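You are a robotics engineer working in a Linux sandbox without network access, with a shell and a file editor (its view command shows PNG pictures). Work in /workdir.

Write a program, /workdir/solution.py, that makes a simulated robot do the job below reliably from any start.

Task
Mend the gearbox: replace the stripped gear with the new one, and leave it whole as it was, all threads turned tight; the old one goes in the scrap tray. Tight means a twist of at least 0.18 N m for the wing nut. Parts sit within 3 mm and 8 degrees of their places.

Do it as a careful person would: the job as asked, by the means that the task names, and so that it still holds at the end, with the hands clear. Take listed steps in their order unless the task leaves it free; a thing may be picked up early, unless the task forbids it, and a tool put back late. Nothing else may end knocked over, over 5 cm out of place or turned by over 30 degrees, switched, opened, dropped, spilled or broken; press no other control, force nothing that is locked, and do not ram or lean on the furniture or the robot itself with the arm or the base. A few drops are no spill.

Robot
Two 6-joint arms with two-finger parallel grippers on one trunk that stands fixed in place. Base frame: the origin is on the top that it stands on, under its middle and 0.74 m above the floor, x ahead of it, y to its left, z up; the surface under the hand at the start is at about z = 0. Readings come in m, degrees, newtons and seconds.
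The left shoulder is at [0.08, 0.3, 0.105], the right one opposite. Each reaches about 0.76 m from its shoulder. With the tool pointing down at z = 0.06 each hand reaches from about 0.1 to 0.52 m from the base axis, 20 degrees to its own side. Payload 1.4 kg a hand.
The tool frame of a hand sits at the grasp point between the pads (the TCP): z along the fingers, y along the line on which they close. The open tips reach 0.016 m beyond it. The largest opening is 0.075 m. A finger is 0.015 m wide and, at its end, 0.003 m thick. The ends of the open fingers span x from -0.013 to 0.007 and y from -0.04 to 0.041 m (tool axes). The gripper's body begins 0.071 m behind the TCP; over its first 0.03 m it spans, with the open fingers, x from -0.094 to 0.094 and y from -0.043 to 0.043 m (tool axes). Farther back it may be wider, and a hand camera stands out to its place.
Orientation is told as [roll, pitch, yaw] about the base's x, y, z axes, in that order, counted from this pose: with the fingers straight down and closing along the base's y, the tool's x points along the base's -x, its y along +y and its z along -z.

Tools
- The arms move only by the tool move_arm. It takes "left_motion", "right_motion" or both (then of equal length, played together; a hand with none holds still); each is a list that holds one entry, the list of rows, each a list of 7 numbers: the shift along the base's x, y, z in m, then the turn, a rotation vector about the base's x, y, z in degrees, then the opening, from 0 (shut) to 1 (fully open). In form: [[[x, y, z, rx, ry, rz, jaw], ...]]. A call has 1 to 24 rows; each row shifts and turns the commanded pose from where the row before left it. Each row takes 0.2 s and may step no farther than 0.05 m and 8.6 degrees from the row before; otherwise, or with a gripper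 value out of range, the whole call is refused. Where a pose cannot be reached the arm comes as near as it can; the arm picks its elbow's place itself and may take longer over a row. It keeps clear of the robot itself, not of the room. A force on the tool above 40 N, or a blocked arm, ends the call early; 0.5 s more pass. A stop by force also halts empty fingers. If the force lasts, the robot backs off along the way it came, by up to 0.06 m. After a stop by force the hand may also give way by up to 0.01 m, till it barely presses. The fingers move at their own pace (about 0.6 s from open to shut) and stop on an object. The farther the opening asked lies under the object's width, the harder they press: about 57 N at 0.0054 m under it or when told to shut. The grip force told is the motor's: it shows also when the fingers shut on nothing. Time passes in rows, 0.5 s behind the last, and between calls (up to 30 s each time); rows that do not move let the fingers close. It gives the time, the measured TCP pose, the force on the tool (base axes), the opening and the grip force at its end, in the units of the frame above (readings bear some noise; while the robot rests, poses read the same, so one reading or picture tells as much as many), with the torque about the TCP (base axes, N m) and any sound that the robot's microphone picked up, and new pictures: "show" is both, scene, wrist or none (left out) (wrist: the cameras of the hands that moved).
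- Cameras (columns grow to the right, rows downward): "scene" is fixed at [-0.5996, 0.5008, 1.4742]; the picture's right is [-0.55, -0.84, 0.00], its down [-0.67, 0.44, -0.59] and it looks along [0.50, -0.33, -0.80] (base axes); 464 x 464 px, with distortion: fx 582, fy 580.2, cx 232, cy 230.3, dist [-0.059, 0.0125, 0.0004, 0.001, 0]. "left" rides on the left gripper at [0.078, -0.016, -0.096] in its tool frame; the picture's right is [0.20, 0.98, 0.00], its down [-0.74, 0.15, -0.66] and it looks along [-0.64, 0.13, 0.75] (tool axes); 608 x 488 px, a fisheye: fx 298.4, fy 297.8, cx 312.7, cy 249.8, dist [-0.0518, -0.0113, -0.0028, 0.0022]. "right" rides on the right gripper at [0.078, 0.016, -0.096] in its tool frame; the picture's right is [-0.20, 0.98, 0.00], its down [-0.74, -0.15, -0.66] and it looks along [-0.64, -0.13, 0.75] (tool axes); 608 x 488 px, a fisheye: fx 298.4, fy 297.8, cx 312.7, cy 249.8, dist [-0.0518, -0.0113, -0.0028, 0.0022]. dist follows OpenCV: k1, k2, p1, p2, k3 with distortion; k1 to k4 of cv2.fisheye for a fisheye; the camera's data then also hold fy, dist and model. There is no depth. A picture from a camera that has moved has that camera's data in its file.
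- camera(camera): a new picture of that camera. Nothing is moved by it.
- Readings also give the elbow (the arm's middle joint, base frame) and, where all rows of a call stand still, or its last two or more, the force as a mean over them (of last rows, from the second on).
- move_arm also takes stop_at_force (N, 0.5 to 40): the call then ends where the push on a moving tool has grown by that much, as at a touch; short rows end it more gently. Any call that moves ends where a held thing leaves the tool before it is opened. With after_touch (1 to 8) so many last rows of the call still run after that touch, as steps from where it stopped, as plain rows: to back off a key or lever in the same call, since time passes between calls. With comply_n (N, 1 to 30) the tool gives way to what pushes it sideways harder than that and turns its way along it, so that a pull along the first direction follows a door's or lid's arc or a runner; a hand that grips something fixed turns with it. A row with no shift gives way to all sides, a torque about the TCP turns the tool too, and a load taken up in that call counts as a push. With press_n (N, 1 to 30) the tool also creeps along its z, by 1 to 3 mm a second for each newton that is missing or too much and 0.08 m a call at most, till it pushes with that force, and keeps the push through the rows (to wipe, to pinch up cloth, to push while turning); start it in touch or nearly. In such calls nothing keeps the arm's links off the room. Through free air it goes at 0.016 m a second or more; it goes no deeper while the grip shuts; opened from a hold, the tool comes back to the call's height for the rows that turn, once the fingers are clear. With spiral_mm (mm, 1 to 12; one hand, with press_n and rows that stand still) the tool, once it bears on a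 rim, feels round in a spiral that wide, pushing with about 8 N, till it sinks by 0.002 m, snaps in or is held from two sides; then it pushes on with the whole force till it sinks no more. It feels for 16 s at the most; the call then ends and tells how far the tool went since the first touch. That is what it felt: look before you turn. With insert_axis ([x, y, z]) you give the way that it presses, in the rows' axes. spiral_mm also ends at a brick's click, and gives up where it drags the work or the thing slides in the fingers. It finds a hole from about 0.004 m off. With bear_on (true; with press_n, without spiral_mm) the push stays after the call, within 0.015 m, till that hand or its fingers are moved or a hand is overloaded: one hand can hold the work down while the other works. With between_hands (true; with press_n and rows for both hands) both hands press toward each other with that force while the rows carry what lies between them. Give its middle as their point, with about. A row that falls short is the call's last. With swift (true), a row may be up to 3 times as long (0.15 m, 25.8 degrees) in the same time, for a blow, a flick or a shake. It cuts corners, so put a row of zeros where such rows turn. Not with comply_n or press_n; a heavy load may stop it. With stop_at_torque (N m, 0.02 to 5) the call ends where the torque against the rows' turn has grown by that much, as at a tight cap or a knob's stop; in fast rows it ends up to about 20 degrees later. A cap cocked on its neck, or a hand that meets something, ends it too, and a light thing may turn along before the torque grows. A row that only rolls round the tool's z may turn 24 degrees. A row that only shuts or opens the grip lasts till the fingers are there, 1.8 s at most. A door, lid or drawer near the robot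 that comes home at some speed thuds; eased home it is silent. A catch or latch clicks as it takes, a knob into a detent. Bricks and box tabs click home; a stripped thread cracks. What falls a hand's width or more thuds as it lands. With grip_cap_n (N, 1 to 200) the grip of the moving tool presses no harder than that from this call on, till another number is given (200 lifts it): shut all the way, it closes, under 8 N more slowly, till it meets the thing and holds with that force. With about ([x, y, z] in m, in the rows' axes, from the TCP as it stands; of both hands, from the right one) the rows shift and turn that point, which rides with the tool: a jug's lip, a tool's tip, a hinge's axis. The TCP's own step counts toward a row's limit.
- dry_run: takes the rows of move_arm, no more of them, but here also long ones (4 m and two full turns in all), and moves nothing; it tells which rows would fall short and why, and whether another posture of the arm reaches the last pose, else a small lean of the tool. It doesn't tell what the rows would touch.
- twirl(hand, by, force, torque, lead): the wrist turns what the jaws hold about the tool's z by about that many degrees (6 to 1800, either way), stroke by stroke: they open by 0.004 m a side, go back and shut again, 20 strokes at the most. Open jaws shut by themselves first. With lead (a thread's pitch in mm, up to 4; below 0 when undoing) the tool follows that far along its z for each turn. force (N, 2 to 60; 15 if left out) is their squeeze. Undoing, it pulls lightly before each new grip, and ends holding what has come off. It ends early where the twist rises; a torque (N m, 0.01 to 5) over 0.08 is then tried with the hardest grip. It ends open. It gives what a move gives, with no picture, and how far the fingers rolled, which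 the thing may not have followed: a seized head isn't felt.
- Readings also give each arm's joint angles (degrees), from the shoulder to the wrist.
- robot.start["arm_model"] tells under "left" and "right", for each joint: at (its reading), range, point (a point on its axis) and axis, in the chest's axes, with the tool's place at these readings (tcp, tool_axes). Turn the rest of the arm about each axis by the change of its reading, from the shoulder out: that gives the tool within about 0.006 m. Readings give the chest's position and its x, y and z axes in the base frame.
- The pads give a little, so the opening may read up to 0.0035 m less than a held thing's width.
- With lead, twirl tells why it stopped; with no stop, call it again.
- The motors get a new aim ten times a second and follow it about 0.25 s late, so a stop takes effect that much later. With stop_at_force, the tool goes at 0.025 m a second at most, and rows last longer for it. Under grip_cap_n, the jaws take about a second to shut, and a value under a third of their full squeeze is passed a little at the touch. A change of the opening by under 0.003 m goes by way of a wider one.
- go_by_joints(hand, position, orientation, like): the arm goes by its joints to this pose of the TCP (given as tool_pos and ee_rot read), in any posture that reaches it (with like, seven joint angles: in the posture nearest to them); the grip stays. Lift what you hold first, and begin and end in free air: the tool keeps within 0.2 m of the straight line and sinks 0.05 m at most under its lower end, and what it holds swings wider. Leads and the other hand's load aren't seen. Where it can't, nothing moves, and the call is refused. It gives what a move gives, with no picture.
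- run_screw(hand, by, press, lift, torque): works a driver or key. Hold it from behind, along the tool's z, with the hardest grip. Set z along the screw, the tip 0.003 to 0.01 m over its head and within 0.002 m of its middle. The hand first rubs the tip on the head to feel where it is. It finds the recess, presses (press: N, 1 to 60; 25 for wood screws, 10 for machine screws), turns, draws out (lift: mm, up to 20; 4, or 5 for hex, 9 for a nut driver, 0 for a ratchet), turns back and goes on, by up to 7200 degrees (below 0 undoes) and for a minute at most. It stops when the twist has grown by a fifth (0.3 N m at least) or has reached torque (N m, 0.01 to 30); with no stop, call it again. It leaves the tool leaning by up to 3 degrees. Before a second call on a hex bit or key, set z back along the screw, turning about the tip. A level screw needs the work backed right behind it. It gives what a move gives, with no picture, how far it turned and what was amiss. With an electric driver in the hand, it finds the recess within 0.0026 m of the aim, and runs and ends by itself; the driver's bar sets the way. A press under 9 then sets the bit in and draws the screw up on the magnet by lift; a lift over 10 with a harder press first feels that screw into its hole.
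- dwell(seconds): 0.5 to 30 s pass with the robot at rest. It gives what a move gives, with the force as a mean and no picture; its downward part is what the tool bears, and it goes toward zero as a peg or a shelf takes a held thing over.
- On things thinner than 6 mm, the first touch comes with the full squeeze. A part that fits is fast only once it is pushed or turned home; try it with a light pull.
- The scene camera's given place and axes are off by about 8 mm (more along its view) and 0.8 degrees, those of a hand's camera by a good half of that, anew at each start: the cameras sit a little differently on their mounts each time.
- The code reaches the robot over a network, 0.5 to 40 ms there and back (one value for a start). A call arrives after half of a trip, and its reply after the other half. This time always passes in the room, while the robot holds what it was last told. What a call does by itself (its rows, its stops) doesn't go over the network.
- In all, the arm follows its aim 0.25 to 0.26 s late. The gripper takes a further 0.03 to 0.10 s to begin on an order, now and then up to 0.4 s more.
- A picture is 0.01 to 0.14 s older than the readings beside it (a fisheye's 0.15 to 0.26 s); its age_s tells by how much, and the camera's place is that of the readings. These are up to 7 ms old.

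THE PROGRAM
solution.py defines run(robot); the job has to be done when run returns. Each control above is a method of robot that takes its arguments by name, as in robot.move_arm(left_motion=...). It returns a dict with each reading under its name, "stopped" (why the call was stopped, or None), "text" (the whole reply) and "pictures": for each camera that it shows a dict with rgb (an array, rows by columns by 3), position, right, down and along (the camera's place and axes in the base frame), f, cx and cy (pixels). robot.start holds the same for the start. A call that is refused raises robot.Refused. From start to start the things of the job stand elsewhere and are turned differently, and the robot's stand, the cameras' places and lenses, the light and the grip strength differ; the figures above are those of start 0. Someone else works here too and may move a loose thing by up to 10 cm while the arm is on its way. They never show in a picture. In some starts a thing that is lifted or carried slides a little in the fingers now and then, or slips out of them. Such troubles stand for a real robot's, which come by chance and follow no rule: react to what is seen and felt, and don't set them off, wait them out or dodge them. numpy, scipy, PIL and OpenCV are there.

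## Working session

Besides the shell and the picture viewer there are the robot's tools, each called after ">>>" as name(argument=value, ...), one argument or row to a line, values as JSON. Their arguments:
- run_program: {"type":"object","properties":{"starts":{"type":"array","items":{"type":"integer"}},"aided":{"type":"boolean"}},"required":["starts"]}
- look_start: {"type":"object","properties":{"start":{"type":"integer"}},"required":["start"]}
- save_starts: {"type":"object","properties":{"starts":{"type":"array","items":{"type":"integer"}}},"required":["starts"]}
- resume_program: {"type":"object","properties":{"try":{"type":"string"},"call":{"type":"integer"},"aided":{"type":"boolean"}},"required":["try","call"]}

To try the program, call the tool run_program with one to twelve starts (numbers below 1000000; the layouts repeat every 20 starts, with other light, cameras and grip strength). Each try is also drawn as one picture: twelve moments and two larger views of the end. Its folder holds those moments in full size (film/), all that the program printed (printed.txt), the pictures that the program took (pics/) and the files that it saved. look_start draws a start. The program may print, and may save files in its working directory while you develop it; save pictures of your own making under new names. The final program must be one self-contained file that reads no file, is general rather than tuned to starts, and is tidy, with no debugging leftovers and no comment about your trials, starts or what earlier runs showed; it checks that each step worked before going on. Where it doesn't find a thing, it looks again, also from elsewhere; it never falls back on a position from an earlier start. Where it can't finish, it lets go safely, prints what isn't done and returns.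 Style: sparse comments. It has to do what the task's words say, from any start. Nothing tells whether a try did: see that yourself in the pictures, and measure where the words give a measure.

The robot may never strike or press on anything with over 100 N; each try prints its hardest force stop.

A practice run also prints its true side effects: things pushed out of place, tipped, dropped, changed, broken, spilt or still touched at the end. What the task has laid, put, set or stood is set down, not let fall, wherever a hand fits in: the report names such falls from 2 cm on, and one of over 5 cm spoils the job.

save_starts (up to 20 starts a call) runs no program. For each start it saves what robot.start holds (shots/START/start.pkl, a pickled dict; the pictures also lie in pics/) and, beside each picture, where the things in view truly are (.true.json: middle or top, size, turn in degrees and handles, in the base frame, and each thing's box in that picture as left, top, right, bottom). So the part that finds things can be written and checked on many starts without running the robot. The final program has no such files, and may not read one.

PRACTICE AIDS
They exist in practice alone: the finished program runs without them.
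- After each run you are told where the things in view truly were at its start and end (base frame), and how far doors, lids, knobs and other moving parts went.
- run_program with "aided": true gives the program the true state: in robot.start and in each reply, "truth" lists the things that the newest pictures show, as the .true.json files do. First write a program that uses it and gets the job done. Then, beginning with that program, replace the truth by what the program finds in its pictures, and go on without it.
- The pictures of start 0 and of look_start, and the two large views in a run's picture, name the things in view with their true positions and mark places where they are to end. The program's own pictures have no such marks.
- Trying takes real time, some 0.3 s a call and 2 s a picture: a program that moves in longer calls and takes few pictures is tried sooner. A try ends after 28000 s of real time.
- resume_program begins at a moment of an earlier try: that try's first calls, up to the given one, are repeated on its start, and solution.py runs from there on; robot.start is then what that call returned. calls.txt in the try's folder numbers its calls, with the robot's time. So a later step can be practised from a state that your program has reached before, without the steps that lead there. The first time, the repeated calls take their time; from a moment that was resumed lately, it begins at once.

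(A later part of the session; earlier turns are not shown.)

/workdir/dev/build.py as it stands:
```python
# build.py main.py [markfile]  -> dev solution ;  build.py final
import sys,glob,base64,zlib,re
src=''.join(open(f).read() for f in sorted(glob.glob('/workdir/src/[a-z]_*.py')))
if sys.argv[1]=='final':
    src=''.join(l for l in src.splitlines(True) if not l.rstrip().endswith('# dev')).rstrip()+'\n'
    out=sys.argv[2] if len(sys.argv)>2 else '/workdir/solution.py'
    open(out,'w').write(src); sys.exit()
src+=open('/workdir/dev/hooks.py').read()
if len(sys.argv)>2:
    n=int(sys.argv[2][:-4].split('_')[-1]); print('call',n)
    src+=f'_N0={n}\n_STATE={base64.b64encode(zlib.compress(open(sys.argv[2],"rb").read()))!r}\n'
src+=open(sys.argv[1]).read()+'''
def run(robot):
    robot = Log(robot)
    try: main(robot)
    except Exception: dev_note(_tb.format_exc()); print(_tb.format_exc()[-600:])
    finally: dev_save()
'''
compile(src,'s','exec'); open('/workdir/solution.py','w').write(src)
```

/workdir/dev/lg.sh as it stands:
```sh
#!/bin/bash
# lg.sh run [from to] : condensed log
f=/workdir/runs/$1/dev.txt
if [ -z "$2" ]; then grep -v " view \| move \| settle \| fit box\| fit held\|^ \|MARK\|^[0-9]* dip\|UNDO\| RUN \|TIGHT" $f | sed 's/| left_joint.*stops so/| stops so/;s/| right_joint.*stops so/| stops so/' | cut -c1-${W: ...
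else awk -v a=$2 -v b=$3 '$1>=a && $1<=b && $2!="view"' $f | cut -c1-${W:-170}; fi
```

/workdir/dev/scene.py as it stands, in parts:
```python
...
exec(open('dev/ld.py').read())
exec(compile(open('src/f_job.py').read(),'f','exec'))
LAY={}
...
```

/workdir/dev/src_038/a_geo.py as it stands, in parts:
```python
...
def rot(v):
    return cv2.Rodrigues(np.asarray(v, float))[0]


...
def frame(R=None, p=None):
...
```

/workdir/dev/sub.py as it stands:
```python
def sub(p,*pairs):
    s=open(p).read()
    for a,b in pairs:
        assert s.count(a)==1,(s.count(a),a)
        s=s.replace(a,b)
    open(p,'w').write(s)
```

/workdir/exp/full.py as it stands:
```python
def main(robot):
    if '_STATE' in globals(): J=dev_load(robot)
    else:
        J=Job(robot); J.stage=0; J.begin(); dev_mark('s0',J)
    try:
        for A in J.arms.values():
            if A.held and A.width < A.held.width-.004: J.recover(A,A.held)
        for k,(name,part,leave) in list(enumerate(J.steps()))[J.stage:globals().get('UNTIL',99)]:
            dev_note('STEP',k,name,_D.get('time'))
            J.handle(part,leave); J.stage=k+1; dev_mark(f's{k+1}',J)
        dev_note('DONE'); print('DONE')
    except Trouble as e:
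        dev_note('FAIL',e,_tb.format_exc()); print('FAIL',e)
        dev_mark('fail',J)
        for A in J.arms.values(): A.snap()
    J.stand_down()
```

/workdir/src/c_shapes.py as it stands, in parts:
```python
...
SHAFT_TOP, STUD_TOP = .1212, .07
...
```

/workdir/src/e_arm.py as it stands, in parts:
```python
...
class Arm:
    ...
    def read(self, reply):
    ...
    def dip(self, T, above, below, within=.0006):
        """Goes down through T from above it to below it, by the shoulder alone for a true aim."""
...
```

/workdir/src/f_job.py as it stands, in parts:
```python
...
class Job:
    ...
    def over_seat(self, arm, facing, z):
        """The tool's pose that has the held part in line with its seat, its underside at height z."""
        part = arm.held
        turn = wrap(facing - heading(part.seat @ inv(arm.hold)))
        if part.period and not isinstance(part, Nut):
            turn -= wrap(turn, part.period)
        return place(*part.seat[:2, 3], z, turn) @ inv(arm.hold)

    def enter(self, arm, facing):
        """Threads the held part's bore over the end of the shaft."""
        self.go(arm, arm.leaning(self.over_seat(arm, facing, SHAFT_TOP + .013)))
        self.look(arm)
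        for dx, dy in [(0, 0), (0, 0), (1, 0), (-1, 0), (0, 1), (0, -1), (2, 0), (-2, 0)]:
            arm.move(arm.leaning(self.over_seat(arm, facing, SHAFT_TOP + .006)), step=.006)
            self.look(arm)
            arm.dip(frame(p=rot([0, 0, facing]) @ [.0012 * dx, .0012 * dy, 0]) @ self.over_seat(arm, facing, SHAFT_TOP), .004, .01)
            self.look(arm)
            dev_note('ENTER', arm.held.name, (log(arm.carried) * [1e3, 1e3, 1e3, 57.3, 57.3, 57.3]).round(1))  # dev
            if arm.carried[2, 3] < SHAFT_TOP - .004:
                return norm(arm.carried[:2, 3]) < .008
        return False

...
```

```bash
cd /workdir && grep -n "ENTER\|dip" runs/039_start164/dev.txt | cut -c1-190 | head -70
```

```text
330:264 dip [-0.6  1.2  3.6 -0.5 -0.6 -0.4] [-1.8, 1.3, -5.6] 
334:265 ENTER new gear [ -0.2  -0.8 117.4   0.3   1.  -59.7]
345:274 dip [ 1.3 -0.3  2.6 -0.5 -0.4  0.5] [-3.0, 3.3, -7.1] 
349:275 ENTER new gear [ -1.2   0.9 118.7   0.3   0.9 -60.4]
355:278 dip [ 0.5 -0.   0.6 -0.5 -0.6  0. ] [-3.8, 4.0, -6.4] 
359:279 ENTER new gear [ -0.1  -0.4 120.5   0.3   0.7 -60.1]
370:288 dip [-0.3  0.7  0.6 -1.  -0.9 -0.4] [-2.2, 1.2, -4.1] 
374:289 ENTER new gear [ -1.3   1.1 120.4   0.5   1.7 -59.6]
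385:298 dip [ 0.3 -1.  -0.8 -0.5  0.2 -0. ] [-1.2, 0.8, -3.8] 
389:299 ENTER new gear [  0.5   1.9 121.8   0.5   0.2 -60. ]
400:308 dip [ 0.2  0.4  1.9 -0.7 -0.8  0. ] [-1.5, 1.5, -4.3] 
404:309 ENTER new gear [ -1.3  -0.3 119.4   0.3   1.  -60. ]
415:318 dip [ 0.4  0.4  2.3 -0.8 -0.6 -0.1] [-1.3, 1.6, -3.9] 
419:319 ENTER new gear [  0.7  -1.5 118.9   0.4   1.  -59.9]
430:328 dip [ 0.7  0.2 -1.1 -0.9 -0.6  0. ] [-1.0, 0.9, -4.4] 
434:329 ENTER new gear [ -2.2   2.6 122.3   0.5   0.9 -59.9]
485:362 dip [-3.2  1.1 11.  -0.5 -2.6 -0.4] [-1.9, 2.5, -4.7] 
489:363 ENTER new gear [  1.2  -0.8 110.   -0.8   2.5 -59.9]
545:400 dip [-1.   0.7  7.8  1.3 -1.9  0.3] [-4.1, -3.4, -3.9] 
549:401 ENTER bearing [  0.6  -0.6 113.3  -1.2   2.1   0.8]
595:431 dip [-0.4 -0.2  5.1  0.3 -2.5  0.1] [-1.9, -1.3, -3.2] 
599:432 ENTER cover [ -0.8  -0.  116.   -0.4   2.4  -0.1]
651:465 dip [ 0.7 -0.9 -1.7  1.8 -0.9 -0.3] [-3.6, -3.4, 3.8] 
745:550 dip [ 0.4 -0.9  0.4 -1.3 -0.9 -0.1] [-2.0, 3.8, 1.3] 
835:628 dip [ 0.7 -0.8  6.7  1.8 -1.3 -0.2] [-3.3, -3.5, -1.7] 
839:629 ENTER cap [ -0.9   0.1 114.8  -1.9   1.2   0.4]
```

```bash
cd /workdir && for r in runs/038_* runs/039_*; do echo "$r: $(grep ' ENTER ' $r/dev.txt | sed 's/.*ENTER //' | awk -F'[][]' '{split($2,a," "); printf "%s:%s ", substr($1,1,3), a[3]}')"; done
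```

```text
runs/038_start148: new:116.7 bea:110.2 cov:109.6 cap:114.4 
runs/038_start149: new:111.9 bea:114.8 cov:113.3 cap:111.9 
runs/038_start150: new:117.5 new:119.2 new:116.8 bea:113.3 cov:112.6 cap:113.3 
runs/038_start151: new:116.7 bea:112. cov:113.8 cap:117.9 cap:112.7 
runs/038_start152: new:112.5 bea:110.5 cov:111.5 cap:112.8 
runs/038_start153: new:116.2 bea:111.9 cov:110.8 cap:116. 
runs/038_start154: new:112.6 bea:113.2 cov:110.5 cap:112.8 
runs/038_start155: new:116.7 bea:112.4 cov:116.3 cap:112.8 
runs/038_start156: new:115.6 bea:108.3 cov:114. cap:111. 
runs/038_start157: new:111.8 bea:109.7 cov:112.1 cap:118.6 cap:111.8 
runs/038_start158: new:114.1 bea:112.2 cov:112.3 cap:113.6 
runs/038_start159: new:116.3 bea:115.2 cov:114.3 cap:114.3 
runs/039_start160: new:114.6 bea:111.9 cov:115.3 cap:118.4 cap:114.1 
runs/039_start161: new:112.3 bea:111.3 cov:113.5 cap:113.7 
runs/039_start162: new:113.5 bea:114.1 cov:112.8 cap:113.6 
runs/039_start163: new:111.8 bea:112.5 cov:115.2 cap:112.9 
runs/039_start164: new:117.4 new:118.7 new:120.5 new:120.4 new:121.8 new:119.4 new:118.9 new:122.3 new:110. bea:113.3 cov:116. cap:114.8 
runs/039_start165: 
runs/039_start166: new:112.9 bea:113.3 cov:111.8 cap:118.7 cap:118.9 cap:118.4 cap:110.2 
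runs/039_start167: new:118.6 new:119.2 new:117.4 new:116.5 bea:117.7 bea:114.7 cov:116.7 cap:118.4 cap:112.7 
runs/039_start168: new:110.5 bea:112.9 cov:114.7 cap:110.6 
runs/039_start169: new:114.5 bea:112.8 cov:116.2 cap:114.8 
runs/039_start170: new:113.1 bea:110.6 cov:115.4 cap:113.4 
runs/039_start171: new:115. bea:115.6 cov:114.6 cap:116.4 
```

```bash
cd /workdir && grep -n "SHAFT_TOP =\|SHAFT_TOP," src/*.py | head; W=200 dev/lg.sh 039_start164 256 300; W=200 dev/lg.sh 039_start164 352 372
```

```text
src/c_shapes.py:54:SHAFT_TOP, STUD_TOP = .1212, .07
src/c_shapes.py:79:               *Shaft.solids[0].sides(eye), circle(.0063, SHAFT_TOP, step=.0005)]
src/d_find.py:159:    top, yaws = STUD_TOP if isinstance(part, Nut) else SHAFT_TOP, np.arange(0, part.period + 1e-6, 5 * DEG)
256 move 2 [ 0.06  0.03 -0.22  0.44  0.03  0.09] [-1.3  0.9  0.6  0.3  0.2  0. ] [2.4, -4.5, -1.4] 
257 fit held 0.65 273 [-0.05 -0.02  0.03 -0.02 -0.    0.13]
257 fit box 0.73 363 [ 0.77  0.45  0.14  0.07 -0.08  0.02]
257 settle [-1.   1.6 -1.3 -0.1 -0.3 -0.1]
258 settle [ 0.4 -1.1  4.8 -1.  -0.9 -0.1]
259 settle [-2.   1.1  0.2 -0.1 -0.4 -0.1]
260 settle [-0.2 -0.2  4.6 -0.8 -0.9 -0.5]
261 settle [-0.2  0.7  2.7 -0.6 -0.8 -0.5]
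262 settle [-0.8  0.5  2.4 -0.4 -0.7 -0.6]
264 dip [-0.6  1.2  3.6 -0.5 -0.6 -0.4] [-1.8, 1.3, -5.6] 
265 fit held 0.66 275 [ 0.18 -0.11  0.02  0.04  0.2  -0.06]
265 fit box 0.72 381 [ 0.25  0.11  0.2   0.   -0.01  0.  ]
265 ENTER new gear [ -0.2  -0.8 117.4   0.3   1.  -59.7]
266 move 2 [-0.   -0.19 -0.67  0.63  0.05  0.12] [-0.7  1.1  4.4 -0.1 -0.1  0.2] [-0.5, 0.2, -8.3] 
267 fit held 0.66 274 [-0.35 -0.2   0.01  0.15 -0.36 -0.1 ]
267 fit box 0.69 368 [ 0.29 -0.42  0.02 -0.05 -0.03  0.02]
267 settle [-0.8  1.1  2.4 -0.4 -0.2  0.3]
268 settle [-0.4  0.9  0.8 -0.3 -0.3  0.4]
269 settle [-0.5  0.9  0.7 -0.2 -0.1  0.4]
270 settle [-0.3  0.9  0.7 -0.2 -0.2  0.4]
271 settle [-0.2  0.9  0.5 -0.2 -0.2  0.4]
272 settle [-0.1  1.   0.4 -0.2 -0.2  0.4]
274 dip [ 1.3 -0.3  2.6 -0.5 -0.4  0.5] [-3.0, 3.3, -7.1] 
275 fit held 0.66 275 [ 0.28  0.03 -0.02 -0.08  0.27  0.03]
275 fit box 0.66 380 [-0.57 -0.18 -0.16 -0.01  0.08 -0.05]
275 ENTER new gear [ -1.2   0.9 118.7   0.3   0.9 -60.4]
276 move 2 [ 0.07 -0.18  0.02  0.03  0.15  0.06] [-0.4  0.2  1.3 -0.  -0.2  0. ] [1.7, -1.9, -5.6] 
277 fit held 0.65 275 [-0.16 -0.1   0.04  0.05 -0.11  0.01]
277 fit box 0.72 364 [ 0.31  0.23 -0.12  0.06 -0.03 -0.02]
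277 settle [ 0.2 -0.3 -0.9 -0.4 -0.4 -0. ]
278 dip [ 0.5 -0.   0.6 -0.5 -0.6  0. ] [-3.8, 4.0, -6.4] 
279 fit held 0.67 275 [ 0.06 -0.21  0.01  0.15  0.04 -0.06]
279 fit box 0.72 376 [-0.15 -0.16  0.07 -0.03  0.04 -0.02]
279 ENTER new gear [ -0.1  -0.4 120.5   0.3   0.7 -60.1]
280 move 2 [ 0.02 -0.79  0.73 -0.54  0.   -0.01] [-0.4  0.2  2.8 -0.6 -0.4 -0. ] [-0.1, 0.2, -7.2] 
281 fit held 0.67 274 [-0.02 -0.16  0.02  0.09  0.01 -0.01]
281 fit box 0.7 367 [ 0.11  0.3  -0.27  0.08  0.02  0.02]
281 settle [-1.3  1.8  0.5 -0.9 -0.8 -0. ]
282 settle [-0.2  0.5 -1.9 -0.7 -0.6 -0. ]
283 settle [-0.6  0.  -1.9 -0.7 -0.6 -0. ]
284 settle [-0.7  0.1 -1.9 -0.7 -0.6 -0. ]
285 settle [-0.6  0.2 -1.9 -0.7 -0.6 -0.4]
286 settle [-0.6  0.1 -2.  -0.6 -0.7 -0.4]
288 dip [-0.3  0.7  0.6 -1.  -0.9 -0.4] [-2.2, 1.2, -4.1] 
289 fit held 0.65 274 [ 0.46 -0.05 -0.02 -0.02  0.4   0.  ]
289 fit box 0.72 378 [ 0.11 -0.01  0.14 -0.02  0.    0.01]
289 ENTER new gear [ -1.3   1.1 120.4   0.5   1.7 -59.6]
290 move 2 [ 0.03 -0.03 -0.05 -0.25 -0.11  0.1 ] [ 0.1 -1.5  0.6 -0.4 -0.1  0. ] [5.4, -7.7, -0.6] 
291 fit held 0.65 275 [-0.49 -0.28 -0.03  0.22 -0.5  -0.15]
291 fit box 0.73 364 [-0.25  0.17  0.01  0.02  0.06  0.04]
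291 settle [ 0.6 -0.3 -1.4 -0.5  0.1  0.2]
292 settle [ 0.8 -0.2 -0.4 -0.5  0.1  0.3]
293 settle [ 0.8 -0.2 -0.3 -0.6  0.1  0.3]
294 settle [ 0.9  0.  -0.5 -0.6  0.2  0.2]
295 settle [ 0.6 -0.2 -0.5 -0.6  0.2  1. ]
296 settle [-0.5 -0.8 -0.5 -0.7  0.3 -0. ]
298 dip [ 0.3 -1.  -0.8 -0.5  0.2 -0. ] [-1.2, 0.8, -3.8] 
299 fit held 0.67 275 [ 0.04 -0.23  0.03  0.16  0.07 -0.04]
299 fit box 0.71 371 [ 0.23  0.15  0.15 -0.   -0.01 -0.  ]
299 ENTER new gear [  0.5   1.9 121.8   0.5   0.2 -60. ]
300 move 1 [ 0.01  0.25 -1.02  0.52  0.05 -0.17] [ 0.7 -0.6  2.8 -0.1 -0.2 -0.2] [-3.0, 3.3, -8.8] 
352 move 15 [-0.6   0.93 -1.17  1.31  0.37 -0.33] [ 5.4  5.6 -2.   1.3  0.2  0.6] [-6.3, 7.0, -9.3] 
353 fit held 0.66 274 [-0.   -0.1  -0.19  0.06 -0.22 -0.15]
353 fit box 0.76 352 [ 0.12  0.5  -0.1   0.07  0.01  0.02]
354 move 3 [ 0.31  0.2   0.09  0.38 -0.02  0.21] [-3.8 -0.5 -2.2  0.5  0.5 -0.2] [-1.1, -0.6, -3.1] 
355 fit held 0.65 275 [-0.07 -0.04  0.01 -0.   -0.07 -0.13]
355 fit box 0.73 358 [-0.09 -0.2   0.13 -0.01  0.04  0.01]
355 settle [-4.2 -0.3 -4.1  0.2  0.2 -0.1]
356 settle [-0.8  1.5 -2.5  0.8 -1.1  0.3]
357 settle [-1.6  0.6 -2.2  0.7 -1.   0.2]
358 settle [-0.6  1.3 -2.2  0.8 -1.4  0.3]
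359 settle [-1.3  1.2 -2.1  0.9 -1.5  0.2]
360 settle [-1.2  1.2 -1.9  1.  -1.5  0. ]
362 dip [-3.2  1.1 11.  -0.5 -2.6 -0.4] [-1.9, 2.5, -4.7] 
363 fit held 0.68 275 [-0.05 -0.16  0.02  0.09 -0.06 -0.17]
363 fit box 0.73 391 [ 0.39  0.04  0.1  -0.03 -0.01  0.05]
363 ENTER new gear [  1.2  -0.8 110.   -0.8   2.5 -59.9]
364 move 9 [ 0.2  -1.42  0.2  -0.16  0.33 -0.43] [-0.4 -0.5  9.9 -0.9 -1.3 -0.6] [4.5, -6.2, -2.9] 
365 fit held 0.65 240 [-0.48 -0.32 -0.03  0.27 -0.49 -0.25]
365 fit box 0.69 488 [-1.06  0.18 -0.02  0.12  0.05 -0.06]
365 settle [-1.4 -0.4  9.9 -0.5 -0.8 -0.5]
366 settle [-2.5 -0.8  9.9 -0.4 -0.8 -0.5]
368 move 4 [ 0.15 -0.33  0.79 -0.68  0.53 -0.13] [ 0.2  0.7 -1.2  0.2 -0.7 -0.2] [3.4, -5.5, 4.1] 
369 fit held 0.66 239 [-0.09 -0.38  0.2   0.27  0.1  -0.21]
369 fit box 0.73 493 [-0.44 -0.69  0.25 -0.08  0.05 -0.12]
369 SEAT new gear [ -0.3   0.2  34.2  -0.3   0.6 -59.9] [3.4, -5.5, 4.1] []
372 move 8 [ 0.08 -0.22  0.16 -1.04 -0.1  -0.09] [ 1.5 -3.9  1.2 -1.  -0.6 -0.3] [-4.4, 5.5, -4.3] 
```

```bash
cd /workdir && cat dev/hooks.py; sed -n 262,266p runs/039_start164/calls.txt | cut -c1-700
```

```text
import pickle as _pk, time as _tm, base64 as _b64, zlib as _zl, traceback as _tb
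np.set_printoptions(precision=4, suppress=True, linewidth=220)
_D = dict(log=[], views=[], fits=[], n=0, f=open('dev.txt', 'w'), t0=_tm.time())
class Log:
    def __init__(s, robot):
        s._r = robot; s.start = robot.start; s.Refused = robot.Refused
        _D['log'].append(('start', {}, s._strip(robot.start)))
    def _strip(s, r):
        r = dict(r); r['pictures'] = {c: {k: v for k, v in p.items() if k != 'rgb'} for c, p in r.get('pictures', {}).items()}
        return r
    def __getattr__(s, name):
        if name.startswith('__'): raise AttributeError(name)
        def f(**kw):
            r = getattr(s._r, name)(**kw); _D['log'].append((name, kw, s._strip(r))); _D['n'] += 1
            if r.get('truth'): _D['truth'] = r['truth']
            if 'time_s' in r: _D['time'] = r['time_s']
            return r
        return f
def dev_note(*a):
    print(_D['n'], *a, file=_D['f'], flush=True)
def dev_view(arm, view):
    view.id = len(_D['views'])
    _D['views'].append(dict(n=_D['n'], side=arm.side if arm else 'scene', T=view.T.copy(), mount=arm and arm.mount, width=arm and arm.width, q=arm and arm.q, lag=arm and arm.lag, truth=_D.get('truth'), fits=[], view=view))
    dev_note('view', view.id, arm.side if arm else 'scene')
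def dev_fit(name, view, fit, d=None):
    dev_note('fit', name, round(fit.score, 2), fit.count, '' if d is None else np.r_[(apply(d, [0, 0, .09]) - [0, 0, .09]) * 1000, np.degrees(log(d)[3:])].round(2))
    if hasattr(view, 'id') and fit.count and fit.edges.count:
        _D['views'][view.id]['fits'].append(dict(name=name, C=fit.C, score=fit.score, uv=view.pixels(apply(fit.C, fit.edges.X)).astype(np.float32), merit=fit.merit.astype(np.float32)))
    dev_flush(2)
def dev_flush(keep=0):
    for v in _D['views'][:len(_D['views']) - keep]:
        if 'view' in v: v['T'] = v.pop('view').T
def dev_save():
    dev_flush()
    _pk.dump(dict(log=_D['log'], views=_D['views']), open('log.pkl', 'wb'))
    dev_note('real', round(_tm.time() - _D['t0']), 'sim', _D.get('time'))
class _P(_pk.Pickler):
    def persistent_id(s, o):
        if isinstance(o, Log): return 'robot'
        if isinstance(o, type) and o.__name__ in globals() and globals()[o.__name__] is o and o.__module__ == Log.__module__: return o.__name__
def dev_mark(name, state):
    _P(open(f'mark_{name}_{_D["n"]}.pkl', 'wb')).dump(state); dev_note('MARK', name)
def dev_load(robot):
    import io
    class U(_pk.Unpickler):
        def persistent_load(s, k): return robot if k == 'robot' else globals()[k]
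    _D['n'] = _N0
    J = U(io.BytesIO(_zl.decompress(_b64.b64decode(_STATE)))).load()
    for p in (J.cap, J.cover, J.bearing, J.old, J.new, *J.nuts): p.__dict__.setdefault('fallen', False)
    J.__dict__.setdefault('bumps', [])
    for a in J.arms.values(): a.__dict__.setdefault('adrift', False)
    return J
def tr(name): 
    return [(t['centre'],t['yaw'],t['tilt']) for t in _D.get('truth',[]) if t['name']==name]
def brief(r, side):
    other = 'right' if side == 'left' else 'left'
    return ' | '.join(l for l in r['text'].splitlines() if not l.startswith((other + '_', 'chest', side + '_elbow')))
262 429.6 s move_arm
263 430.8 s move_arm
264 432.7 s move_arm
265 432.7 s camera
266 434.4 s move_arm
```

```bash
cd /workdir && for r in runs/03[489]_*; do n=$(grep -c " MISS " $r/dev.txt); [ $n -gt 0 ] && echo "$r $n"; done; grep " MISS \|STEP" runs/039_start170/dev.txt | cut -c1-150
```

```text
runs/039_start170 7
34 STEP 0 take off the cap 48.7
53 STEP 1 take off the first wing nut 76.8
126 STEP 2 take off the second wing nut 213.1
135 MISS 0.0029 [ 1.5  0.8 -2.5]
147 MISS 0.0029 [-1.3 -1.  -2.8]
156 MISS 0.0029 [-0.5 -0.4 -3.1]
214 STEP 3 take off the cover 361.8
234 STEP 4 take off the bearing 390.3
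254 STEP 5 scrap the stripped gear 417.7
272 STEP 6 fit the new gear 442.6
305 STEP 7 fit the bearing 483.7
339 STEP 8 fit the cover 529.7
375 STEP 9 fit the second wing nut 576.2
407 MISS 0.0029 [ 0.6  1.3 -3.5]
422 MISS 0.0029 [ 0.3  1.2 -4.7]
464 MISS 0.0029 [ 1.2  0.7 -3.2]
469 MISS 0.0029 [ 0.6  1.4 -3.6]
489 STEP 10 fit the first wing nut 807.1
579 STEP 11 fit the cap 1014.8grep: runs/034_start136/dev.txt: No such file or directory
bash: [: -gt: unary operator expected
grep: runs/034_start137/dev.txt: No such file or directory
bash: [: -gt: unary operator expected
grep: runs/034_start138/dev.txt: No such file or directory
bash: [: -gt: unary operator expected
grep: runs/034_start139/dev.txt: No such file or directory
bash: [: -gt: unary operator expected
grep: runs/034_start140/dev.txt: No such file or directory
bash: [: -gt: unary operator expected
grep: runs/034_start141/dev.txt: No such file or directory
bash: [: -gt: unary operator expected
grep: runs/034_start142/dev.txt: No such file or directory
bash: [: -gt: unary operator expected
grep: runs/034_start143/dev.txt: No such file or directory
bash: [: -gt: unary operator expected
grep: runs/034_start144/dev.txt: No such file or directory
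bash: [: -gt: unary operator expected
grep: runs/034_start145/dev.txt: No such file or directory
bash: [: -gt: unary operator expected
grep: runs/034_start146/dev.txt: No such file or directory
bash: [: -gt: unary operator expected
grep: runs/034_start147/dev.txt: No such file or directory
bash: [: -gt: unary operator expected
```

```bash
cd /workdir && sed -n 50,172p src/c_shapes.py
```

```text
PLATE = (-.0848, .1147), (-.2, .1152)
PLATE_TOP = .0106
STUDS = [(0, .073), (0, -.073)]
FOOTPRINT = [(0, 0, .062), *[(*at, .02) for at in STUDS], (.07, .03, .025), *[(.07, y, .04) for y in (-.09, -.125, -.16)]]
SHAFT_TOP, STUD_TOP = .1212, .07
DARKER, REDDER, BLUER = np.array([-1, 0, 0]), np.array([0, 0, 1.3]), np.array([0, -1.3, 0])


class Shaft:
    solids = [Drum(.0084, .03, SHAFT_TOP - .002), *[Drum(.003, .055, STUD_TOP, place(*at)) for at in STUDS]]


class Gearbox:
    """The housing on its plate, with the parts that sit on it."""

    def __init__(self, parts=()):
        self.parts = [Placed(part, part.pose) for part in parts]
        self.covered = any(isinstance(part, Cover) for part in parts)
        self.housing = Drum(.0602, PLATE_TOP, .05)
        self.motor = Drum(.0351, -.185, -.088, frame(LYING, (.0705, 0, .0466)))
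        self.solids = [self.housing, *Shaft.solids, self.motor, Drum(.039, -.088, -.075, self.motor.T),
                       Drum(.015, -.075, .06, frame(LYING, (.068, 0, .04))), Drum(.061, .05, .056),
                       Block(corners((-.012, .012), (-.085, .085), (PLATE_TOP, .055))), *self.parts]

    def curves(self, eye):
        out = [*slab(PLATE, .0066, PLATE_TOP, eye, -BLUER),
               circle(.0602, PLATE_TOP, step=.0019), *self.housing.sides(eye, .0015), *self.motor.sides(eye, .002),
               *moved([circle(.0351, -.185, step=.0022)], self.motor.T),
               *outline(corners((.06, .0808), (-.1681, -.1071), [.0832])[[0, 2, 3, 1]], .0014),
               *Shaft.solids[0].sides(eye), circle(.0063, SHAFT_TOP, step=.0005)]
        if not self.covered:
            out += [circle(r, .056, step=.0014) for r in (.061, .054)]
            out += [circle(.0115, .056, at, .0007) for at in STUDS]
        return out + [curve for part in self.parts if part.shape.landmark for curve in part.curves(eye)]


class Tray:
    solids = []

    def curves(self, eye):
        return slab(((-.075, .075), (-.08, .08)), 0, .03, eye, REDDER)


class Part:
    """A loose part: its frame lies at the middle of its underside, and it looks the same after a turn of period.

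    It is held with the fingertips at height tip, where the fingers read width.
    After a fall it is sought at these slants, and a fit counts if it has least_edges points in view.
    """
    period, landmark, weight, grasps_apart = 0., True, 0., 15 * DEG
    slants, least_edges = range(0, 61, 15), 60

    def __init__(self, name, seat):
        self.name, self.seat, self.pose, self.fallen = name, seat, seat, False

    def grasp(self, yaw, tilt):
        """The tool's pose in the part's frame."""
        T = hand([0, 0, 0], yaw, tilt) @ frame(p=-PAD)
        return raised(T, self.tip - apply(T, [Fingers.TIP, Fingers.HEEL])[:, 2].min())

    def droop(self, lean):
        """How far it reaches below its origin when it leans that much."""
        return self.radius * np.sin(lean) - min(0, self.height * np.cos(lean))


class Cap(Part):
    height, radius, tip, width, opening = .032, .0135, .006, .0254, .05
    solids, slants = [Drum(.0135, 0, .032)], (0, 90, 180)

    def curves(self, eye):
        near, far, sense = (.032, .0013, BLUER) if eye[2] > .016 else (0, .0307, -BLUER)
        return [circle(.0135, near, step=.0007), circle(.0135, far, step=.0007, sense=sense), *self.solids[0].sides(eye, .0008, BLUER)]


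class Nut(Part):
    height, radius, tip, width, opening = .02, .019, .002, .0141, .036
    period, landmark, grasps_apart, slants = np.pi, False, np.pi, ()
    WING = [(.007, .0115), (.011, .02), (.0172, .02), (.0188, .0147), (.0139, .0052), (.008, .003)]
    solids = [Drum(.0079, 0, .0107), Block([[x, y, z] for y, z in WING for x in (-.0018, .0018)]),
              Block([[x, -y, z] for y, z in WING for x in (-.0018, .0018)])]

    def curves(self, eye):
        out = [circle(.0032, .0107, step=.0003, sense=DARKER), circle(.0081, .0107, step=.0005),
               circle(.0077, 0, step=.0005), *self.solids[0].sides(eye, .0005)]
        for x, s in grid((-.0018, .0018), (-1, 1)):
            P = [[x, s * y, z] for y, z in self.WING]
            out += [segment(a, b, .0005) for a, b in zip(P, P[1:])]
        return out


class Cover(Part):
    height, radius, tip, width, opening = .0312, .085, .013, .0505, .072
    period, weight, grasps_apart, least_edges = np.pi, 1.5, np.pi / 2, 180
    solids = [Drum(.0254, .008, .0312), Drum(.0604, 0, .008), *[Drum(.012, 0, .0077, place(*at)) for at in STUDS]]

    def curves(self, eye):
        out = [circle(.0254, .0312), circle(.00925, .0312, step=.0006), circle(.0254, .0082), *self.solids[0].sides(eye)]
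        for turn, at in zip((0, 180), STUDS):
            out += [circle(.0604, .008, step=.0013, arc=(turn - 78, turn + 78)),
                    circle(.0121, .008, at, .0007, arc=(turn - 25, turn + 205)), circle(.0036, .008, at, .0005)]
        return out


class Bearing(Part):
    height, radius, tip, width, opening = .012, .02, .002, .0383, .06
    solids = [Drum(.02, 0, .012)]

    def curves(self, eye):
        return [circle(.0174, .0124, step=.0006, sense=REDDER), circle(.0115, .0124, step=.0006, sense=-REDDER),
                circle(.02, .0013), *self.solids[0].sides(eye, .0006)]


class Gear(Part):
    height, radius, tip, width, opening = .036, .05, .02, .0376, .056
    period, weight, least_edges = np.pi / 3, 5., 180
    solids = [Drum(.019, .014, .0355), Drum(.048, 0, .014)]

    def curves(self, eye):
        bore = [[.013 * np.cos(a), .013 * np.sin(a), .036] for a in np.arange(6) * self.period]
        return [circle(.0341, .016, step=.001, sense=DARKER), circle(.0495, .016, step=.00155), circle(.019, .0357),
                circle(.019, .014), *self.solids[0].sides(eye, .0008), *outline(bore, .0005, DARKER)]
```

```bash
cd /workdir && python - <<'E'
exec(open('dev/sub.py').read())
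sub('src/f_job.py',
("""        for dx, dy in [(0, 0), (0, 0), (1, 0), (-1, 0), (0, 1), (0, -1), (2, 0), (-2, 0)]:
""","""        for tries, (dx, dy) in enumerate([(0, 0), (0, 0), (1, 0), (-1, 0), (0, 1), (0, -1), (2, 0), (-2, 0)]):
"""),
("""            arm.dip(frame(p=rot([0, 0, facing]) @ [.0012 * dx, .0012 * dy, 0]) @ self.over_seat(arm, facing, SHAFT_TOP), .004, .01)
""","""            shift = frame(p=rot([0, 0, facing]) @ [.0012 * dx, .0012 * dy, 0])
            arm.dip(shift @ self.over_seat(arm, facing, SHAFT_TOP), .004, .013 + .003 * min(tries, 2))
"""))
E
python dev/build.py exp/full.py && rm -rf dev/src_040 && cp -r src dev/src_040
```

```text
(no output)
```

>>> run_program(
  starts=[165,164,172,173,174,175,176,177,178,179,180,181],
)

```text
start 165: the program ran to its end; ended at 1061 s after 600 calls; force stops 0; side effects: none; picture: runs/041_start165/film.png
truly, at the start (base frame, m): new gear middle [0.248, 0.303, 0.018], turned -165.0 degrees; gearbox cover middle [0.26, 0.1, 0.072], turned -90.0 degrees; wing nut middle [0.26, 0.173, 0.073], turned -90.0 degrees; wing nut middle [0.26, 0.027, 0.073], turned -90.0 degrees; spline cap middle [0.26, 0.1, 0.108], turned -90.0 degrees; scrap tray top [0.27, -0.22, 0.004], turned -90.0 degrees; scrap tray middle [0.27, -0.22, 0.015], turned -90.0 degrees; leaflet middle [0.57, 0.202, 0.133], turned -85.0 degrees; parts bin middle [0.615, -0.43, 0.063], turned -88.0 degrees
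truly, at the end (base frame, m): gearbox cover middle [0.261, 0.1, 0.072], turned -90.0 degrees; wing nut middle [0.26, 0.173, 0.073], turned -90.0 degrees; wing nut middle [0.26, 0.027, 0.073], turned -99.0 degrees; spline cap middle [0.26, 0.1, 0.108], turned -90.0 degrees; stripped gear middle [0.273, -0.219, 0.022], turned -132.0 degrees; scrap tray top [0.27, -0.22, 0.004], turned -90.0 degrees; scrap tray middle [0.27, -0.22, 0.015], turned -90.0 degrees; leaflet middle [0.57, 0.202, 0.133], turned -85.0 degrees; parts bin middle [0.615, -0.43, 0.063], turned -88.0 degrees
DONE

start 164: the program ran to its end; ended at 1019 s after 562 calls; force stops 0; side effects: none; picture: runs/041_start164/film.png
truly, at the start (base frame, m): new gear middle [0.166, 0.222, 0.018], turned 91.0 degrees; gearbox cover middle [0.31, -0.05, 0.072], turned -90.0 degrees; wing nut middle [0.31, 0.023, 0.073], turned -90.0 degrees; wing nut middle [0.31, -0.123, 0.073], turned -90.0 degrees; spline cap middle [0.31, -0.05, 0.108], turned -90.0 degrees; scrap tray top [0.32, -0.37, 0.004], turned -90.0 degrees; scrap tray middle [0.32, -0.37, 0.015], turned -90.0 degrees; leaflet middle [0.564, -0.121, 0.133], turned -86.0 degrees; parts bin middle [0.665, -0.58, 0.063], turned -88.0 degrees
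truly, at the end (base frame, m): gearbox cover middle [0.311, -0.05, 0.072], turned -90.0 degrees; wing nut middle [0.31, 0.023, 0.073], turned -90.0 degrees; wing nut middle [0.31, -0.123, 0.073], turned -110.0 degrees; spline cap middle [0.31, -0.05, 0.108], turned -91.0 degrees; stripped gear middle [0.319, -0.37, 0.022], turned -153.0 degrees; scrap tray top [0.32, -0.37, 0.004], turned -90.0 degrees; scrap tray middle [0.32, -0.37, 0.015], turned -90.0 degrees; leaflet middle [0.564, -0.121, 0.133], turned -86.0 degrees
DONE

start 172: the program ran to its end; ended at 1015 s after 569 calls; force stops 0; side effects: none; picture: runs/041_start172/film.png
truly, at the start (base frame, m): new gear middle [0.376, 0.345, 0.018], turned 30.0 degrees; gearbox cover middle [0.31, 0.1, 0.072], turned -90.0 degrees; wing nut middle [0.31, 0.173, 0.073], turned -90.0 degrees; wing nut middle [0.31, 0.027, 0.073], turned -90.0 degrees; spline cap middle [0.31, 0.1, 0.108], turned -90.0 degrees; scrap tray top [0.32, -0.22, 0.004], turned -90.0 degrees; scrap tray middle [0.32, -0.22, 0.015], turned -90.0 degrees; parts bin middle [0.665, -0.43, 0.063], turned -88.0 degrees; leaflet middle [0.563, -0.007, 0.133], turned -96.0 degrees
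truly, at the end (base frame, m): gearbox cover middle [0.311, 0.101, 0.072], turned -90.0 degrees; wing nut middle [0.31, 0.173, 0.073], turned -85.0 degrees; wing nut middle [0.31, 0.027, 0.073], turned 90.0 degrees; spline cap middle [0.31, 0.1, 0.108], turned -91.0 degrees; stripped gear middle [0.324, -0.22, 0.022], turned -130.0 degrees; scrap tray top [0.32, -0.22, 0.004], turned -90.0 degrees; scrap tray middle [0.32, -0.22, 0.015], turned -90.0 degrees; parts bin middle [0.665, -0.43, 0.063], turned -88.0 degrees
DONE

start 173: the program ran to its end; ended at 1028 s after 564 calls; force stops 0; side effects: none; picture: runs/041_start173/film.png
truly, at the start (base frame, m): new gear middle [0.364, 0.242, 0.018], turned -126.0 degrees; gearbox cover middle [0.31, 0.0, 0.072], turned -90.0 degrees; wing nut middle [0.31, 0.073, 0.073], turned -90.0 degrees; wing nut middle [0.31, -0.073, 0.073], turned -90.0 degrees; spline cap middle [0.31, 0.0, 0.108], turned -90.0 degrees; scrap tray top [0.32, -0.32, 0.004], turned -90.0 degrees; scrap tray middle [0.32, -0.32, 0.015], turned -90.0 degrees; leaflet middle [0.61, -0.101, 0.133], turned -83.0 degrees; parts bin middle [0.665, -0.53, 0.063], turned -88.0 degrees
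truly, at the end (base frame, m): gearbox cover middle [0.31, 0.001, 0.072], turned -90.0 degrees; wing nut middle [0.31, 0.073, 0.073], turned -90.0 degrees; wing nut middle [0.31, -0.073, 0.073], turned -90.0 degrees; spline cap middle [0.31, 0.0, 0.108], turned -91.0 degrees; stripped gear middle [0.322, -0.317, 0.022], turned -143.0 degrees; scrap tray top [0.32, -0.32, 0.004], turned -90.0 degrees; scrap tray middle [0.32, -0.32, 0.015], turned -90.0 degrees; parts bin middle [0.665, -0.53, 0.063], turned -88.0 degrees; leaflet middle [0.61, -0.101, 0.133], turned -83.0 degrees
DONE

start 174: the program ran to its end; ended at 1029 s after 566 calls; force stops 0; side effects: none; picture: runs/041_start174/film.png
truly, at the start (base frame, m): new gear middle [0.271, 0.335, 0.018], turned -62.0 degrees; gearbox cover middle [0.26, 0.1, 0.072], turned -90.0 degrees; wing nut middle [0.26, 0.173, 0.073], turned -90.0 degrees; wing nut middle [0.26, 0.027, 0.073], turned -90.0 degrees; spline cap middle [0.26, 0.1, 0.108], turned -90.0 degrees; scrap tray top [0.27, -0.22, 0.004], turned -90.0 degrees; scrap tray middle [0.27, -0.22, 0.015], turned -90.0 degrees; parts bin middle [0.615, -0.43, 0.063], turned -88.0 degrees; leaflet middle [0.598, 0.065, 0.133], turned -81.0 degrees
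truly, at the end (base frame, m): gearbox cover middle [0.261, 0.1, 0.072], turned -90.0 degrees; wing nut middle [0.26, 0.173, 0.073], turned -88.0 degrees; wing nut middle [0.26, 0.027, 0.073], turned 83.0 degrees; spline cap middle [0.26, 0.1, 0.108], turned -90.0 degrees; stripped gear middle [0.272, -0.218, 0.022], turned -131.0 degrees; scrap tray top [0.27, -0.22, 0.004], turned -90.0 degrees; scrap tray middle [0.27, -0.22, 0.015], turned -90.0 degrees; parts bin middle [0.615, -0.43, 0.063], turned -88.0 degrees
DONE

start 175: the program ran to its end; ended at 984 s after 546 calls; force stops 0; side effects: none; picture: runs/041_start175/film.png
truly, at the start (base frame, m): new gear middle [0.287, 0.319, 0.018], turned 177.0 degrees; gearbox cover middle [0.36, 0.1, 0.072], turned -90.0 degrees; wing nut middle [0.36, 0.173, 0.073], turned -90.0 degrees; wing nut middle [0.36, 0.027, 0.073], turned -90.0 degrees; spline cap middle [0.36, 0.1, 0.108], turned -90.0 degrees; scrap tray top [0.37, -0.22, 0.004], turned -90.0 degrees; scrap tray middle [0.37, -0.22, 0.015], turned -90.0 degrees; parts bin middle [0.715, -0.43, 0.063], turned -88.0 degrees; leaflet middle [0.684, 0.042, 0.133], turned -78.0 degrees
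truly, at the end (base frame, m): gearbox cover middle [0.36, 0.101, 0.072], turned -90.0 degrees; wing nut middle [0.36, 0.173, 0.073], turned -128.0 degrees; wing nut middle [0.36, 0.027, 0.073], turned 175.0 degrees; spline cap middle [0.36, 0.1, 0.108], turned -89.0 degrees; stripped gear middle [0.377, -0.22, 0.022], turned -130.0 degrees; scrap tray top [0.37, -0.22, 0.004], turned -90.0 degrees; scrap tray middle [0.37, -0.22, 0.015], turned -90.0 degrees
DONE

start 176: the program ran to its end; ended at 1001 s after 567 calls; force stops 0; side effects: none; picture: runs/041_start176/film.png
truly, at the start (base frame, m): new gear middle [0.369, 0.275, 0.018], turned -149.0 degrees; gearbox cover middle [0.31, 0.05, 0.072], turned -90.0 degrees; wing nut middle [0.31, 0.123, 0.073], turned -90.0 degrees; wing nut middle [0.31, -0.023, 0.073], turned -90.0 degrees; spline cap middle [0.31, 0.05, 0.108], turned -90.0 degrees; scrap tray top [0.32, -0.27, 0.004], turned -90.0 degrees; scrap tray middle [0.32, -0.27, 0.015], turned -90.0 degrees; leaflet middle [0.604, 0.031, 0.133], turned -92.0 degrees; parts bin middle [0.665, -0.48, 0.063], turned -88.0 degrees
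truly, at the end (base frame, m): gearbox cover middle [0.31, 0.051, 0.072], turned -90.0 degrees; wing nut middle [0.31, 0.123, 0.073], turned -86.0 degrees; wing nut middle [0.31, -0.023, 0.073], turned -92.0 degrees; spline cap middle [0.31, 0.05, 0.108], turned -90.0 degrees; stripped gear middle [0.322, -0.267, 0.022], turned -137.0 degrees; scrap tray top [0.32, -0.27, 0.004], turned -90.0 degrees; scrap tray middle [0.32, -0.27, 0.015], turned -90.0 degrees; parts bin middle [0.665, -0.48, 0.063], turned -88.0 degrees
DONE

start 177: the program ran to its end; ended at 548 s after 430 calls; force stops 0; side effects: none; picture: runs/041_start177/film.png
truly, at the start (base frame, m): new gear middle [0.279, 0.184, 0.018], turned -111.0 degrees; gearbox cover middle [0.26, 0.0, 0.072], turned -90.0 degrees; wing nut middle [0.26, 0.073, 0.073], turned -90.0 degrees; wing nut middle [0.26, -0.073, 0.073], turned -90.0 degrees; spline cap middle [0.26, 0.0, 0.108], turned -90.0 degrees; scrap tray top [0.27, -0.32, 0.004], turned -90.0 degrees; scrap tray middle [0.27, -0.32, 0.015], turned -90.0 degrees; leaflet middle [0.565, 0.012, 0.133], turned -94.0 degrees; parts bin middle [0.615, -0.53, 0.063], turned -88.0 degrees
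truly, at the end (base frame, m): new gear middle [0.26, 0.0, 0.051], turned -150.0 degrees; shaft bearing middle [0.157, 0.325, 0.006], turned -34.0 degrees; gearbox cover middle [0.257, 0.448, 0.016], turned -54.0 degrees; wing nut middle [0.23, -0.514, 0.01], turned 109.0 degrees; spline cap middle [0.115, 0.57, 0.016], turned 40.0 degrees; stripped gear middle [0.268, -0.319, 0.022], turned -151.0 degrees; scrap tray top [0.27, -0.32, 0.004], turned -90.0 degrees; scrap tray middle [0.27, -0.32, 0.015], turned -90.0 degrees; parts bin middle [0.615, -0.53, 0.063], turned -88.0 degrees
FAIL the bearing is out of reach

start 178: the program ran to its end; ended at 1015 s after 559 calls; force stops 0; side effects: none; picture: runs/041_start178/film.png
truly, at the start (base frame, m): new gear middle [0.231, 0.348, 0.018], turned 31.0 degrees; gearbox cover middle [0.26, 0.1, 0.072], turned -90.0 degrees; wing nut middle [0.26, 0.173, 0.073], turned -90.0 degrees; wing nut middle [0.26, 0.027, 0.073], turned -90.0 degrees; spline cap middle [0.26, 0.1, 0.108], turned -90.0 degrees; scrap tray top [0.27, -0.22, 0.004], turned -90.0 degrees; scrap tray middle [0.27, -0.22, 0.015], turned -90.0 degrees; parts bin middle [0.615, -0.43, 0.063], turned -88.0 degrees; leaflet middle [0.557, 0.041, 0.133], turned -87.0 degrees
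truly, at the end (base frame, m): gearbox cover middle [0.261, 0.1, 0.072], turned -90.0 degrees; wing nut middle [0.26, 0.173, 0.073], turned -88.0 degrees; wing nut middle [0.26, 0.027, 0.073], turned 86.0 degrees; spline cap middle [0.26, 0.1, 0.108], turned -89.0 degrees; stripped gear middle [0.276, -0.218, 0.022], turned -131.0 degrees; scrap tray top [0.27, -0.22, 0.004], turned -90.0 degrees; scrap tray middle [0.27, -0.22, 0.015], turned -90.0 degrees; parts bin middle [0.615, -0.43, 0.063], turned -88.0 degrees
DONE

start 179: the program ran to its end; ended at 981 s after 543 calls; force stops 0; side effects: none; picture: runs/041_start179/film.png
truly, at the start (base frame, m): new gear middle [0.245, 0.218, 0.018], turned 155.0 degrees; gearbox cover middle [0.31, 0.05, 0.072], turned -90.0 degrees; wing nut middle [0.31, 0.123, 0.073], turned -90.0 degrees; wing nut middle [0.31, -0.023, 0.073], turned -90.0 degrees; spline cap middle [0.31, 0.05, 0.108], turned -90.0 degrees; scrap tray top [0.32, -0.27, 0.004], turned -90.0 degrees; scrap tray middle [0.32, -0.27, 0.015], turned -90.0 degrees; leaflet middle [0.635, -0.076, 0.133], turned -82.0 degrees; parts bin middle [0.665, -0.48, 0.063], turned -88.0 degrees
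truly, at the end (base frame, m): gearbox cover middle [0.311, 0.051, 0.072], turned -90.0 degrees; wing nut middle [0.31, 0.123, 0.073], turned -103.0 degrees; wing nut middle [0.31, -0.023, 0.073], turned -96.0 degrees; spline cap middle [0.31, 0.05, 0.108], turned -90.0 degrees; stripped gear middle [0.321, -0.267, 0.022], turned -137.0 degrees; scrap tray top [0.32, -0.27, 0.004], turned -90.0 degrees; scrap tray middle [0.32, -0.27, 0.015], turned -90.0 degrees; parts bin middle [0.665, -0.48, 0.063], turned -88.0 degrees
DONE

start 180: the program ran to its end; ended at 1040 s after 583 calls; force stops 0; side effects: none; picture: runs/041_start180/film.png
truly, at the start (base frame, m): new gear middle [0.27, 0.321, 0.018], turned 151.0 degrees; gearbox cover middle [0.31, 0.05, 0.072], turned -90.0 degrees; wing nut middle [0.31, 0.123, 0.073], turned -90.0 degrees; wing nut middle [0.31, -0.023, 0.073], turned -90.0 degrees; spline cap middle [0.31, 0.05, 0.108], turned -90.0 degrees; scrap tray top [0.32, -0.27, 0.004], turned -90.0 degrees; scrap tray middle [0.32, -0.27, 0.015], turned -90.0 degrees; leaflet middle [0.599, 0.079, 0.133], turned -70.0 degrees; parts bin middle [0.665, -0.48, 0.063], turned -88.0 degrees
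truly, at the end (base frame, m): gearbox cover middle [0.311, 0.05, 0.072], turned -90.0 degrees; wing nut middle [0.31, 0.123, 0.073], turned -121.0 degrees; wing nut middle [0.31, -0.023, 0.073], turned -87.0 degrees; spline cap middle [0.31, 0.05, 0.108], turned -90.0 degrees; stripped gear middle [0.324, -0.266, 0.022], turned -138.0 degrees; scrap tray top [0.32, -0.27, 0.004], turned -90.0 degrees; scrap tray middle [0.32, -0.27, 0.015], turned -90.0 degrees; parts bin middle [0.665, -0.48, 0.063], turned -88.0 degrees
DONE

start 181: the program ran to its end; ended at 993 s after 573 calls; force stops 0; side effects: none; picture: runs/041_start181/film.png
truly, at the start (base frame, m): new gear middle [0.367, 0.334, 0.018], turned 166.0 degrees; gearbox cover middle [0.31, 0.1, 0.072], turned -90.0 degrees; wing nut middle [0.31, 0.173, 0.073], turned -90.0 degrees; wing nut middle [0.31, 0.027, 0.073], turned -90.0 degrees; spline cap middle [0.31, 0.1, 0.108], turned -90.0 degrees; scrap tray top [0.32, -0.22, 0.004], turned -90.0 degrees; scrap tray middle [0.32, -0.22, 0.015], turned -90.0 degrees; leaflet middle [0.651, 0.2, 0.133], turned -82.0 degrees; parts bin middle [0.665, -0.43, 0.063], turned -88.0 degrees
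truly, at the end (base frame, m): gearbox cover middle [0.311, 0.101, 0.072], turned -90.0 degrees; wing nut middle [0.31, 0.173, 0.073], turned -88.0 degrees; wing nut middle [0.31, 0.027, 0.073], turned -94.0 degrees; spline cap middle [0.31, 0.1, 0.108], turned -90.0 degrees; stripped gear middle [0.325, -0.216, 0.022], turned -130.0 degrees; scrap tray top [0.32, -0.22, 0.004], turned -90.0 degrees; scrap tray middle [0.32, -0.22, 0.015], turned -90.0 degrees; parts bin middle [0.665, -0.43, 0.063], turned -88.0 degrees; leaflet middle [0.651, 0.2, 0.133], turned -82.0 degrees
DONE
```

```bash
cd /workdir && W=170 dev/lg.sh 041_start177 | sed -n '/STEP 4/,$p' | head -150; cat runs/041_start177/printed.txt | tail; ls runs/041_start177
```

```text
213 STEP 4 take off the bearing 367.7
232 fit bearing 0.8 199 [-12.51 301.55   1.83   0.13  -0.13  -0.  ]
232 STEP 5 scrap the stripped gear 394.5
244 fit tray 0.8 95 [  11.96 -321.4     0.32   -0.07    0.1     0.05]
244 tray [ 0.0118 -0.3215] 0.52
252 fit stripped gear 0.68 382 [   9.16 -320.79    3.51    0.14    0.45   59.7 ]
252 STEP 6 fit the new gear 423.0
254 fit new gear 0.7 396 [ 19.07 184.02   1.1    0.5    0.31  39.08]
255 GRASP True [-2. -0. 37.  0. -7.  5.] lean 7 clear 41
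257 fit new gear 0.66 376 [ 19.04 184.39   1.59   0.46   0.27  38.92]
259 fit new gear 0.63 327 [ 18.79 184.74   1.5    0.21   0.52  37.89]
265 HELD 0.1
277 ENTER new gear [  0.    0.8 111.7   1.6   2.4 -60. ]
283 SEAT new gear [ -0.1   0.3  34.1   0.1  -0.3 -59.5] [1.1, -3.0, 6.9] []
287 fit shaft new gear 0.69 113 [-0.31  0.78  2.12 -0.41  0.05 60.68]
287 STEP 7 fit the bearing 465.1
289 fit bearing 0.78 198 [-12.76 301.45   2.11   0.01  -0.02  -0.  ]
290 GRASP True [ -1.   1.  18.  -1.  -2. -55.] lean 2 clear 18
292 fit bearing 0.0 197 [-25.52 288.13   0.07   0.     0.     0.  ]
294 fit bearing 0.0 197 [-23.54 287.31   0.02   0.     0.    -0.  ]
294 fit bearing 0.83 193 [-103.72  328.15    1.08    0.22    0.04    0.  ]
329 ELSEWHERE the bearing is out of reach
332 fit bearing 0.66 203 [-103.28  326.82    0.45    0.2    -0.06   -0.  ]
332 ELSEWHERE the bearing is out of reach
336 fit bearing 0.87 192 [-103.25  327.29    1.23    0.23   -0.19    0.  ]
376 ELSEWHERE the bearing is out of reach
380 fit bearing 0.66 204 [-103.85  326.53    0.31    0.21   -0.01   -0.  ]
380 ELSEWHERE the bearing is out of reach
384 fit bearing 0.86 192 [-103.21  327.09    0.97    0.25   -0.16    0.  ]
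419 ELSEWHERE the bearing is out of reach
423 fit bearing 0.65 204 [-104.48  325.82    0.38    0.19   -0.05   -0.  ]
423 ELSEWHERE the bearing is out of reach
423 FAIL the bearing is out of reach Traceback (most recent call last):
<run_path>.Elsewhere: the bearing is out of reach

430 real 1163 sim 548.2
FAIL the bearing is out of reach
calls.txt
dev.txt
film
film.png
log.pkl
mark_fail_423.pkl
mark_s0_36.pkl
mark_s1_57.pkl
mark_s2_123.pkl
mark_s3_192.pkl
mark_s4_213.pkl
mark_s5_232.pkl
mark_s6_252.pkl
mark_s7_287.pkl
pics
printed.txt
solution.py
```

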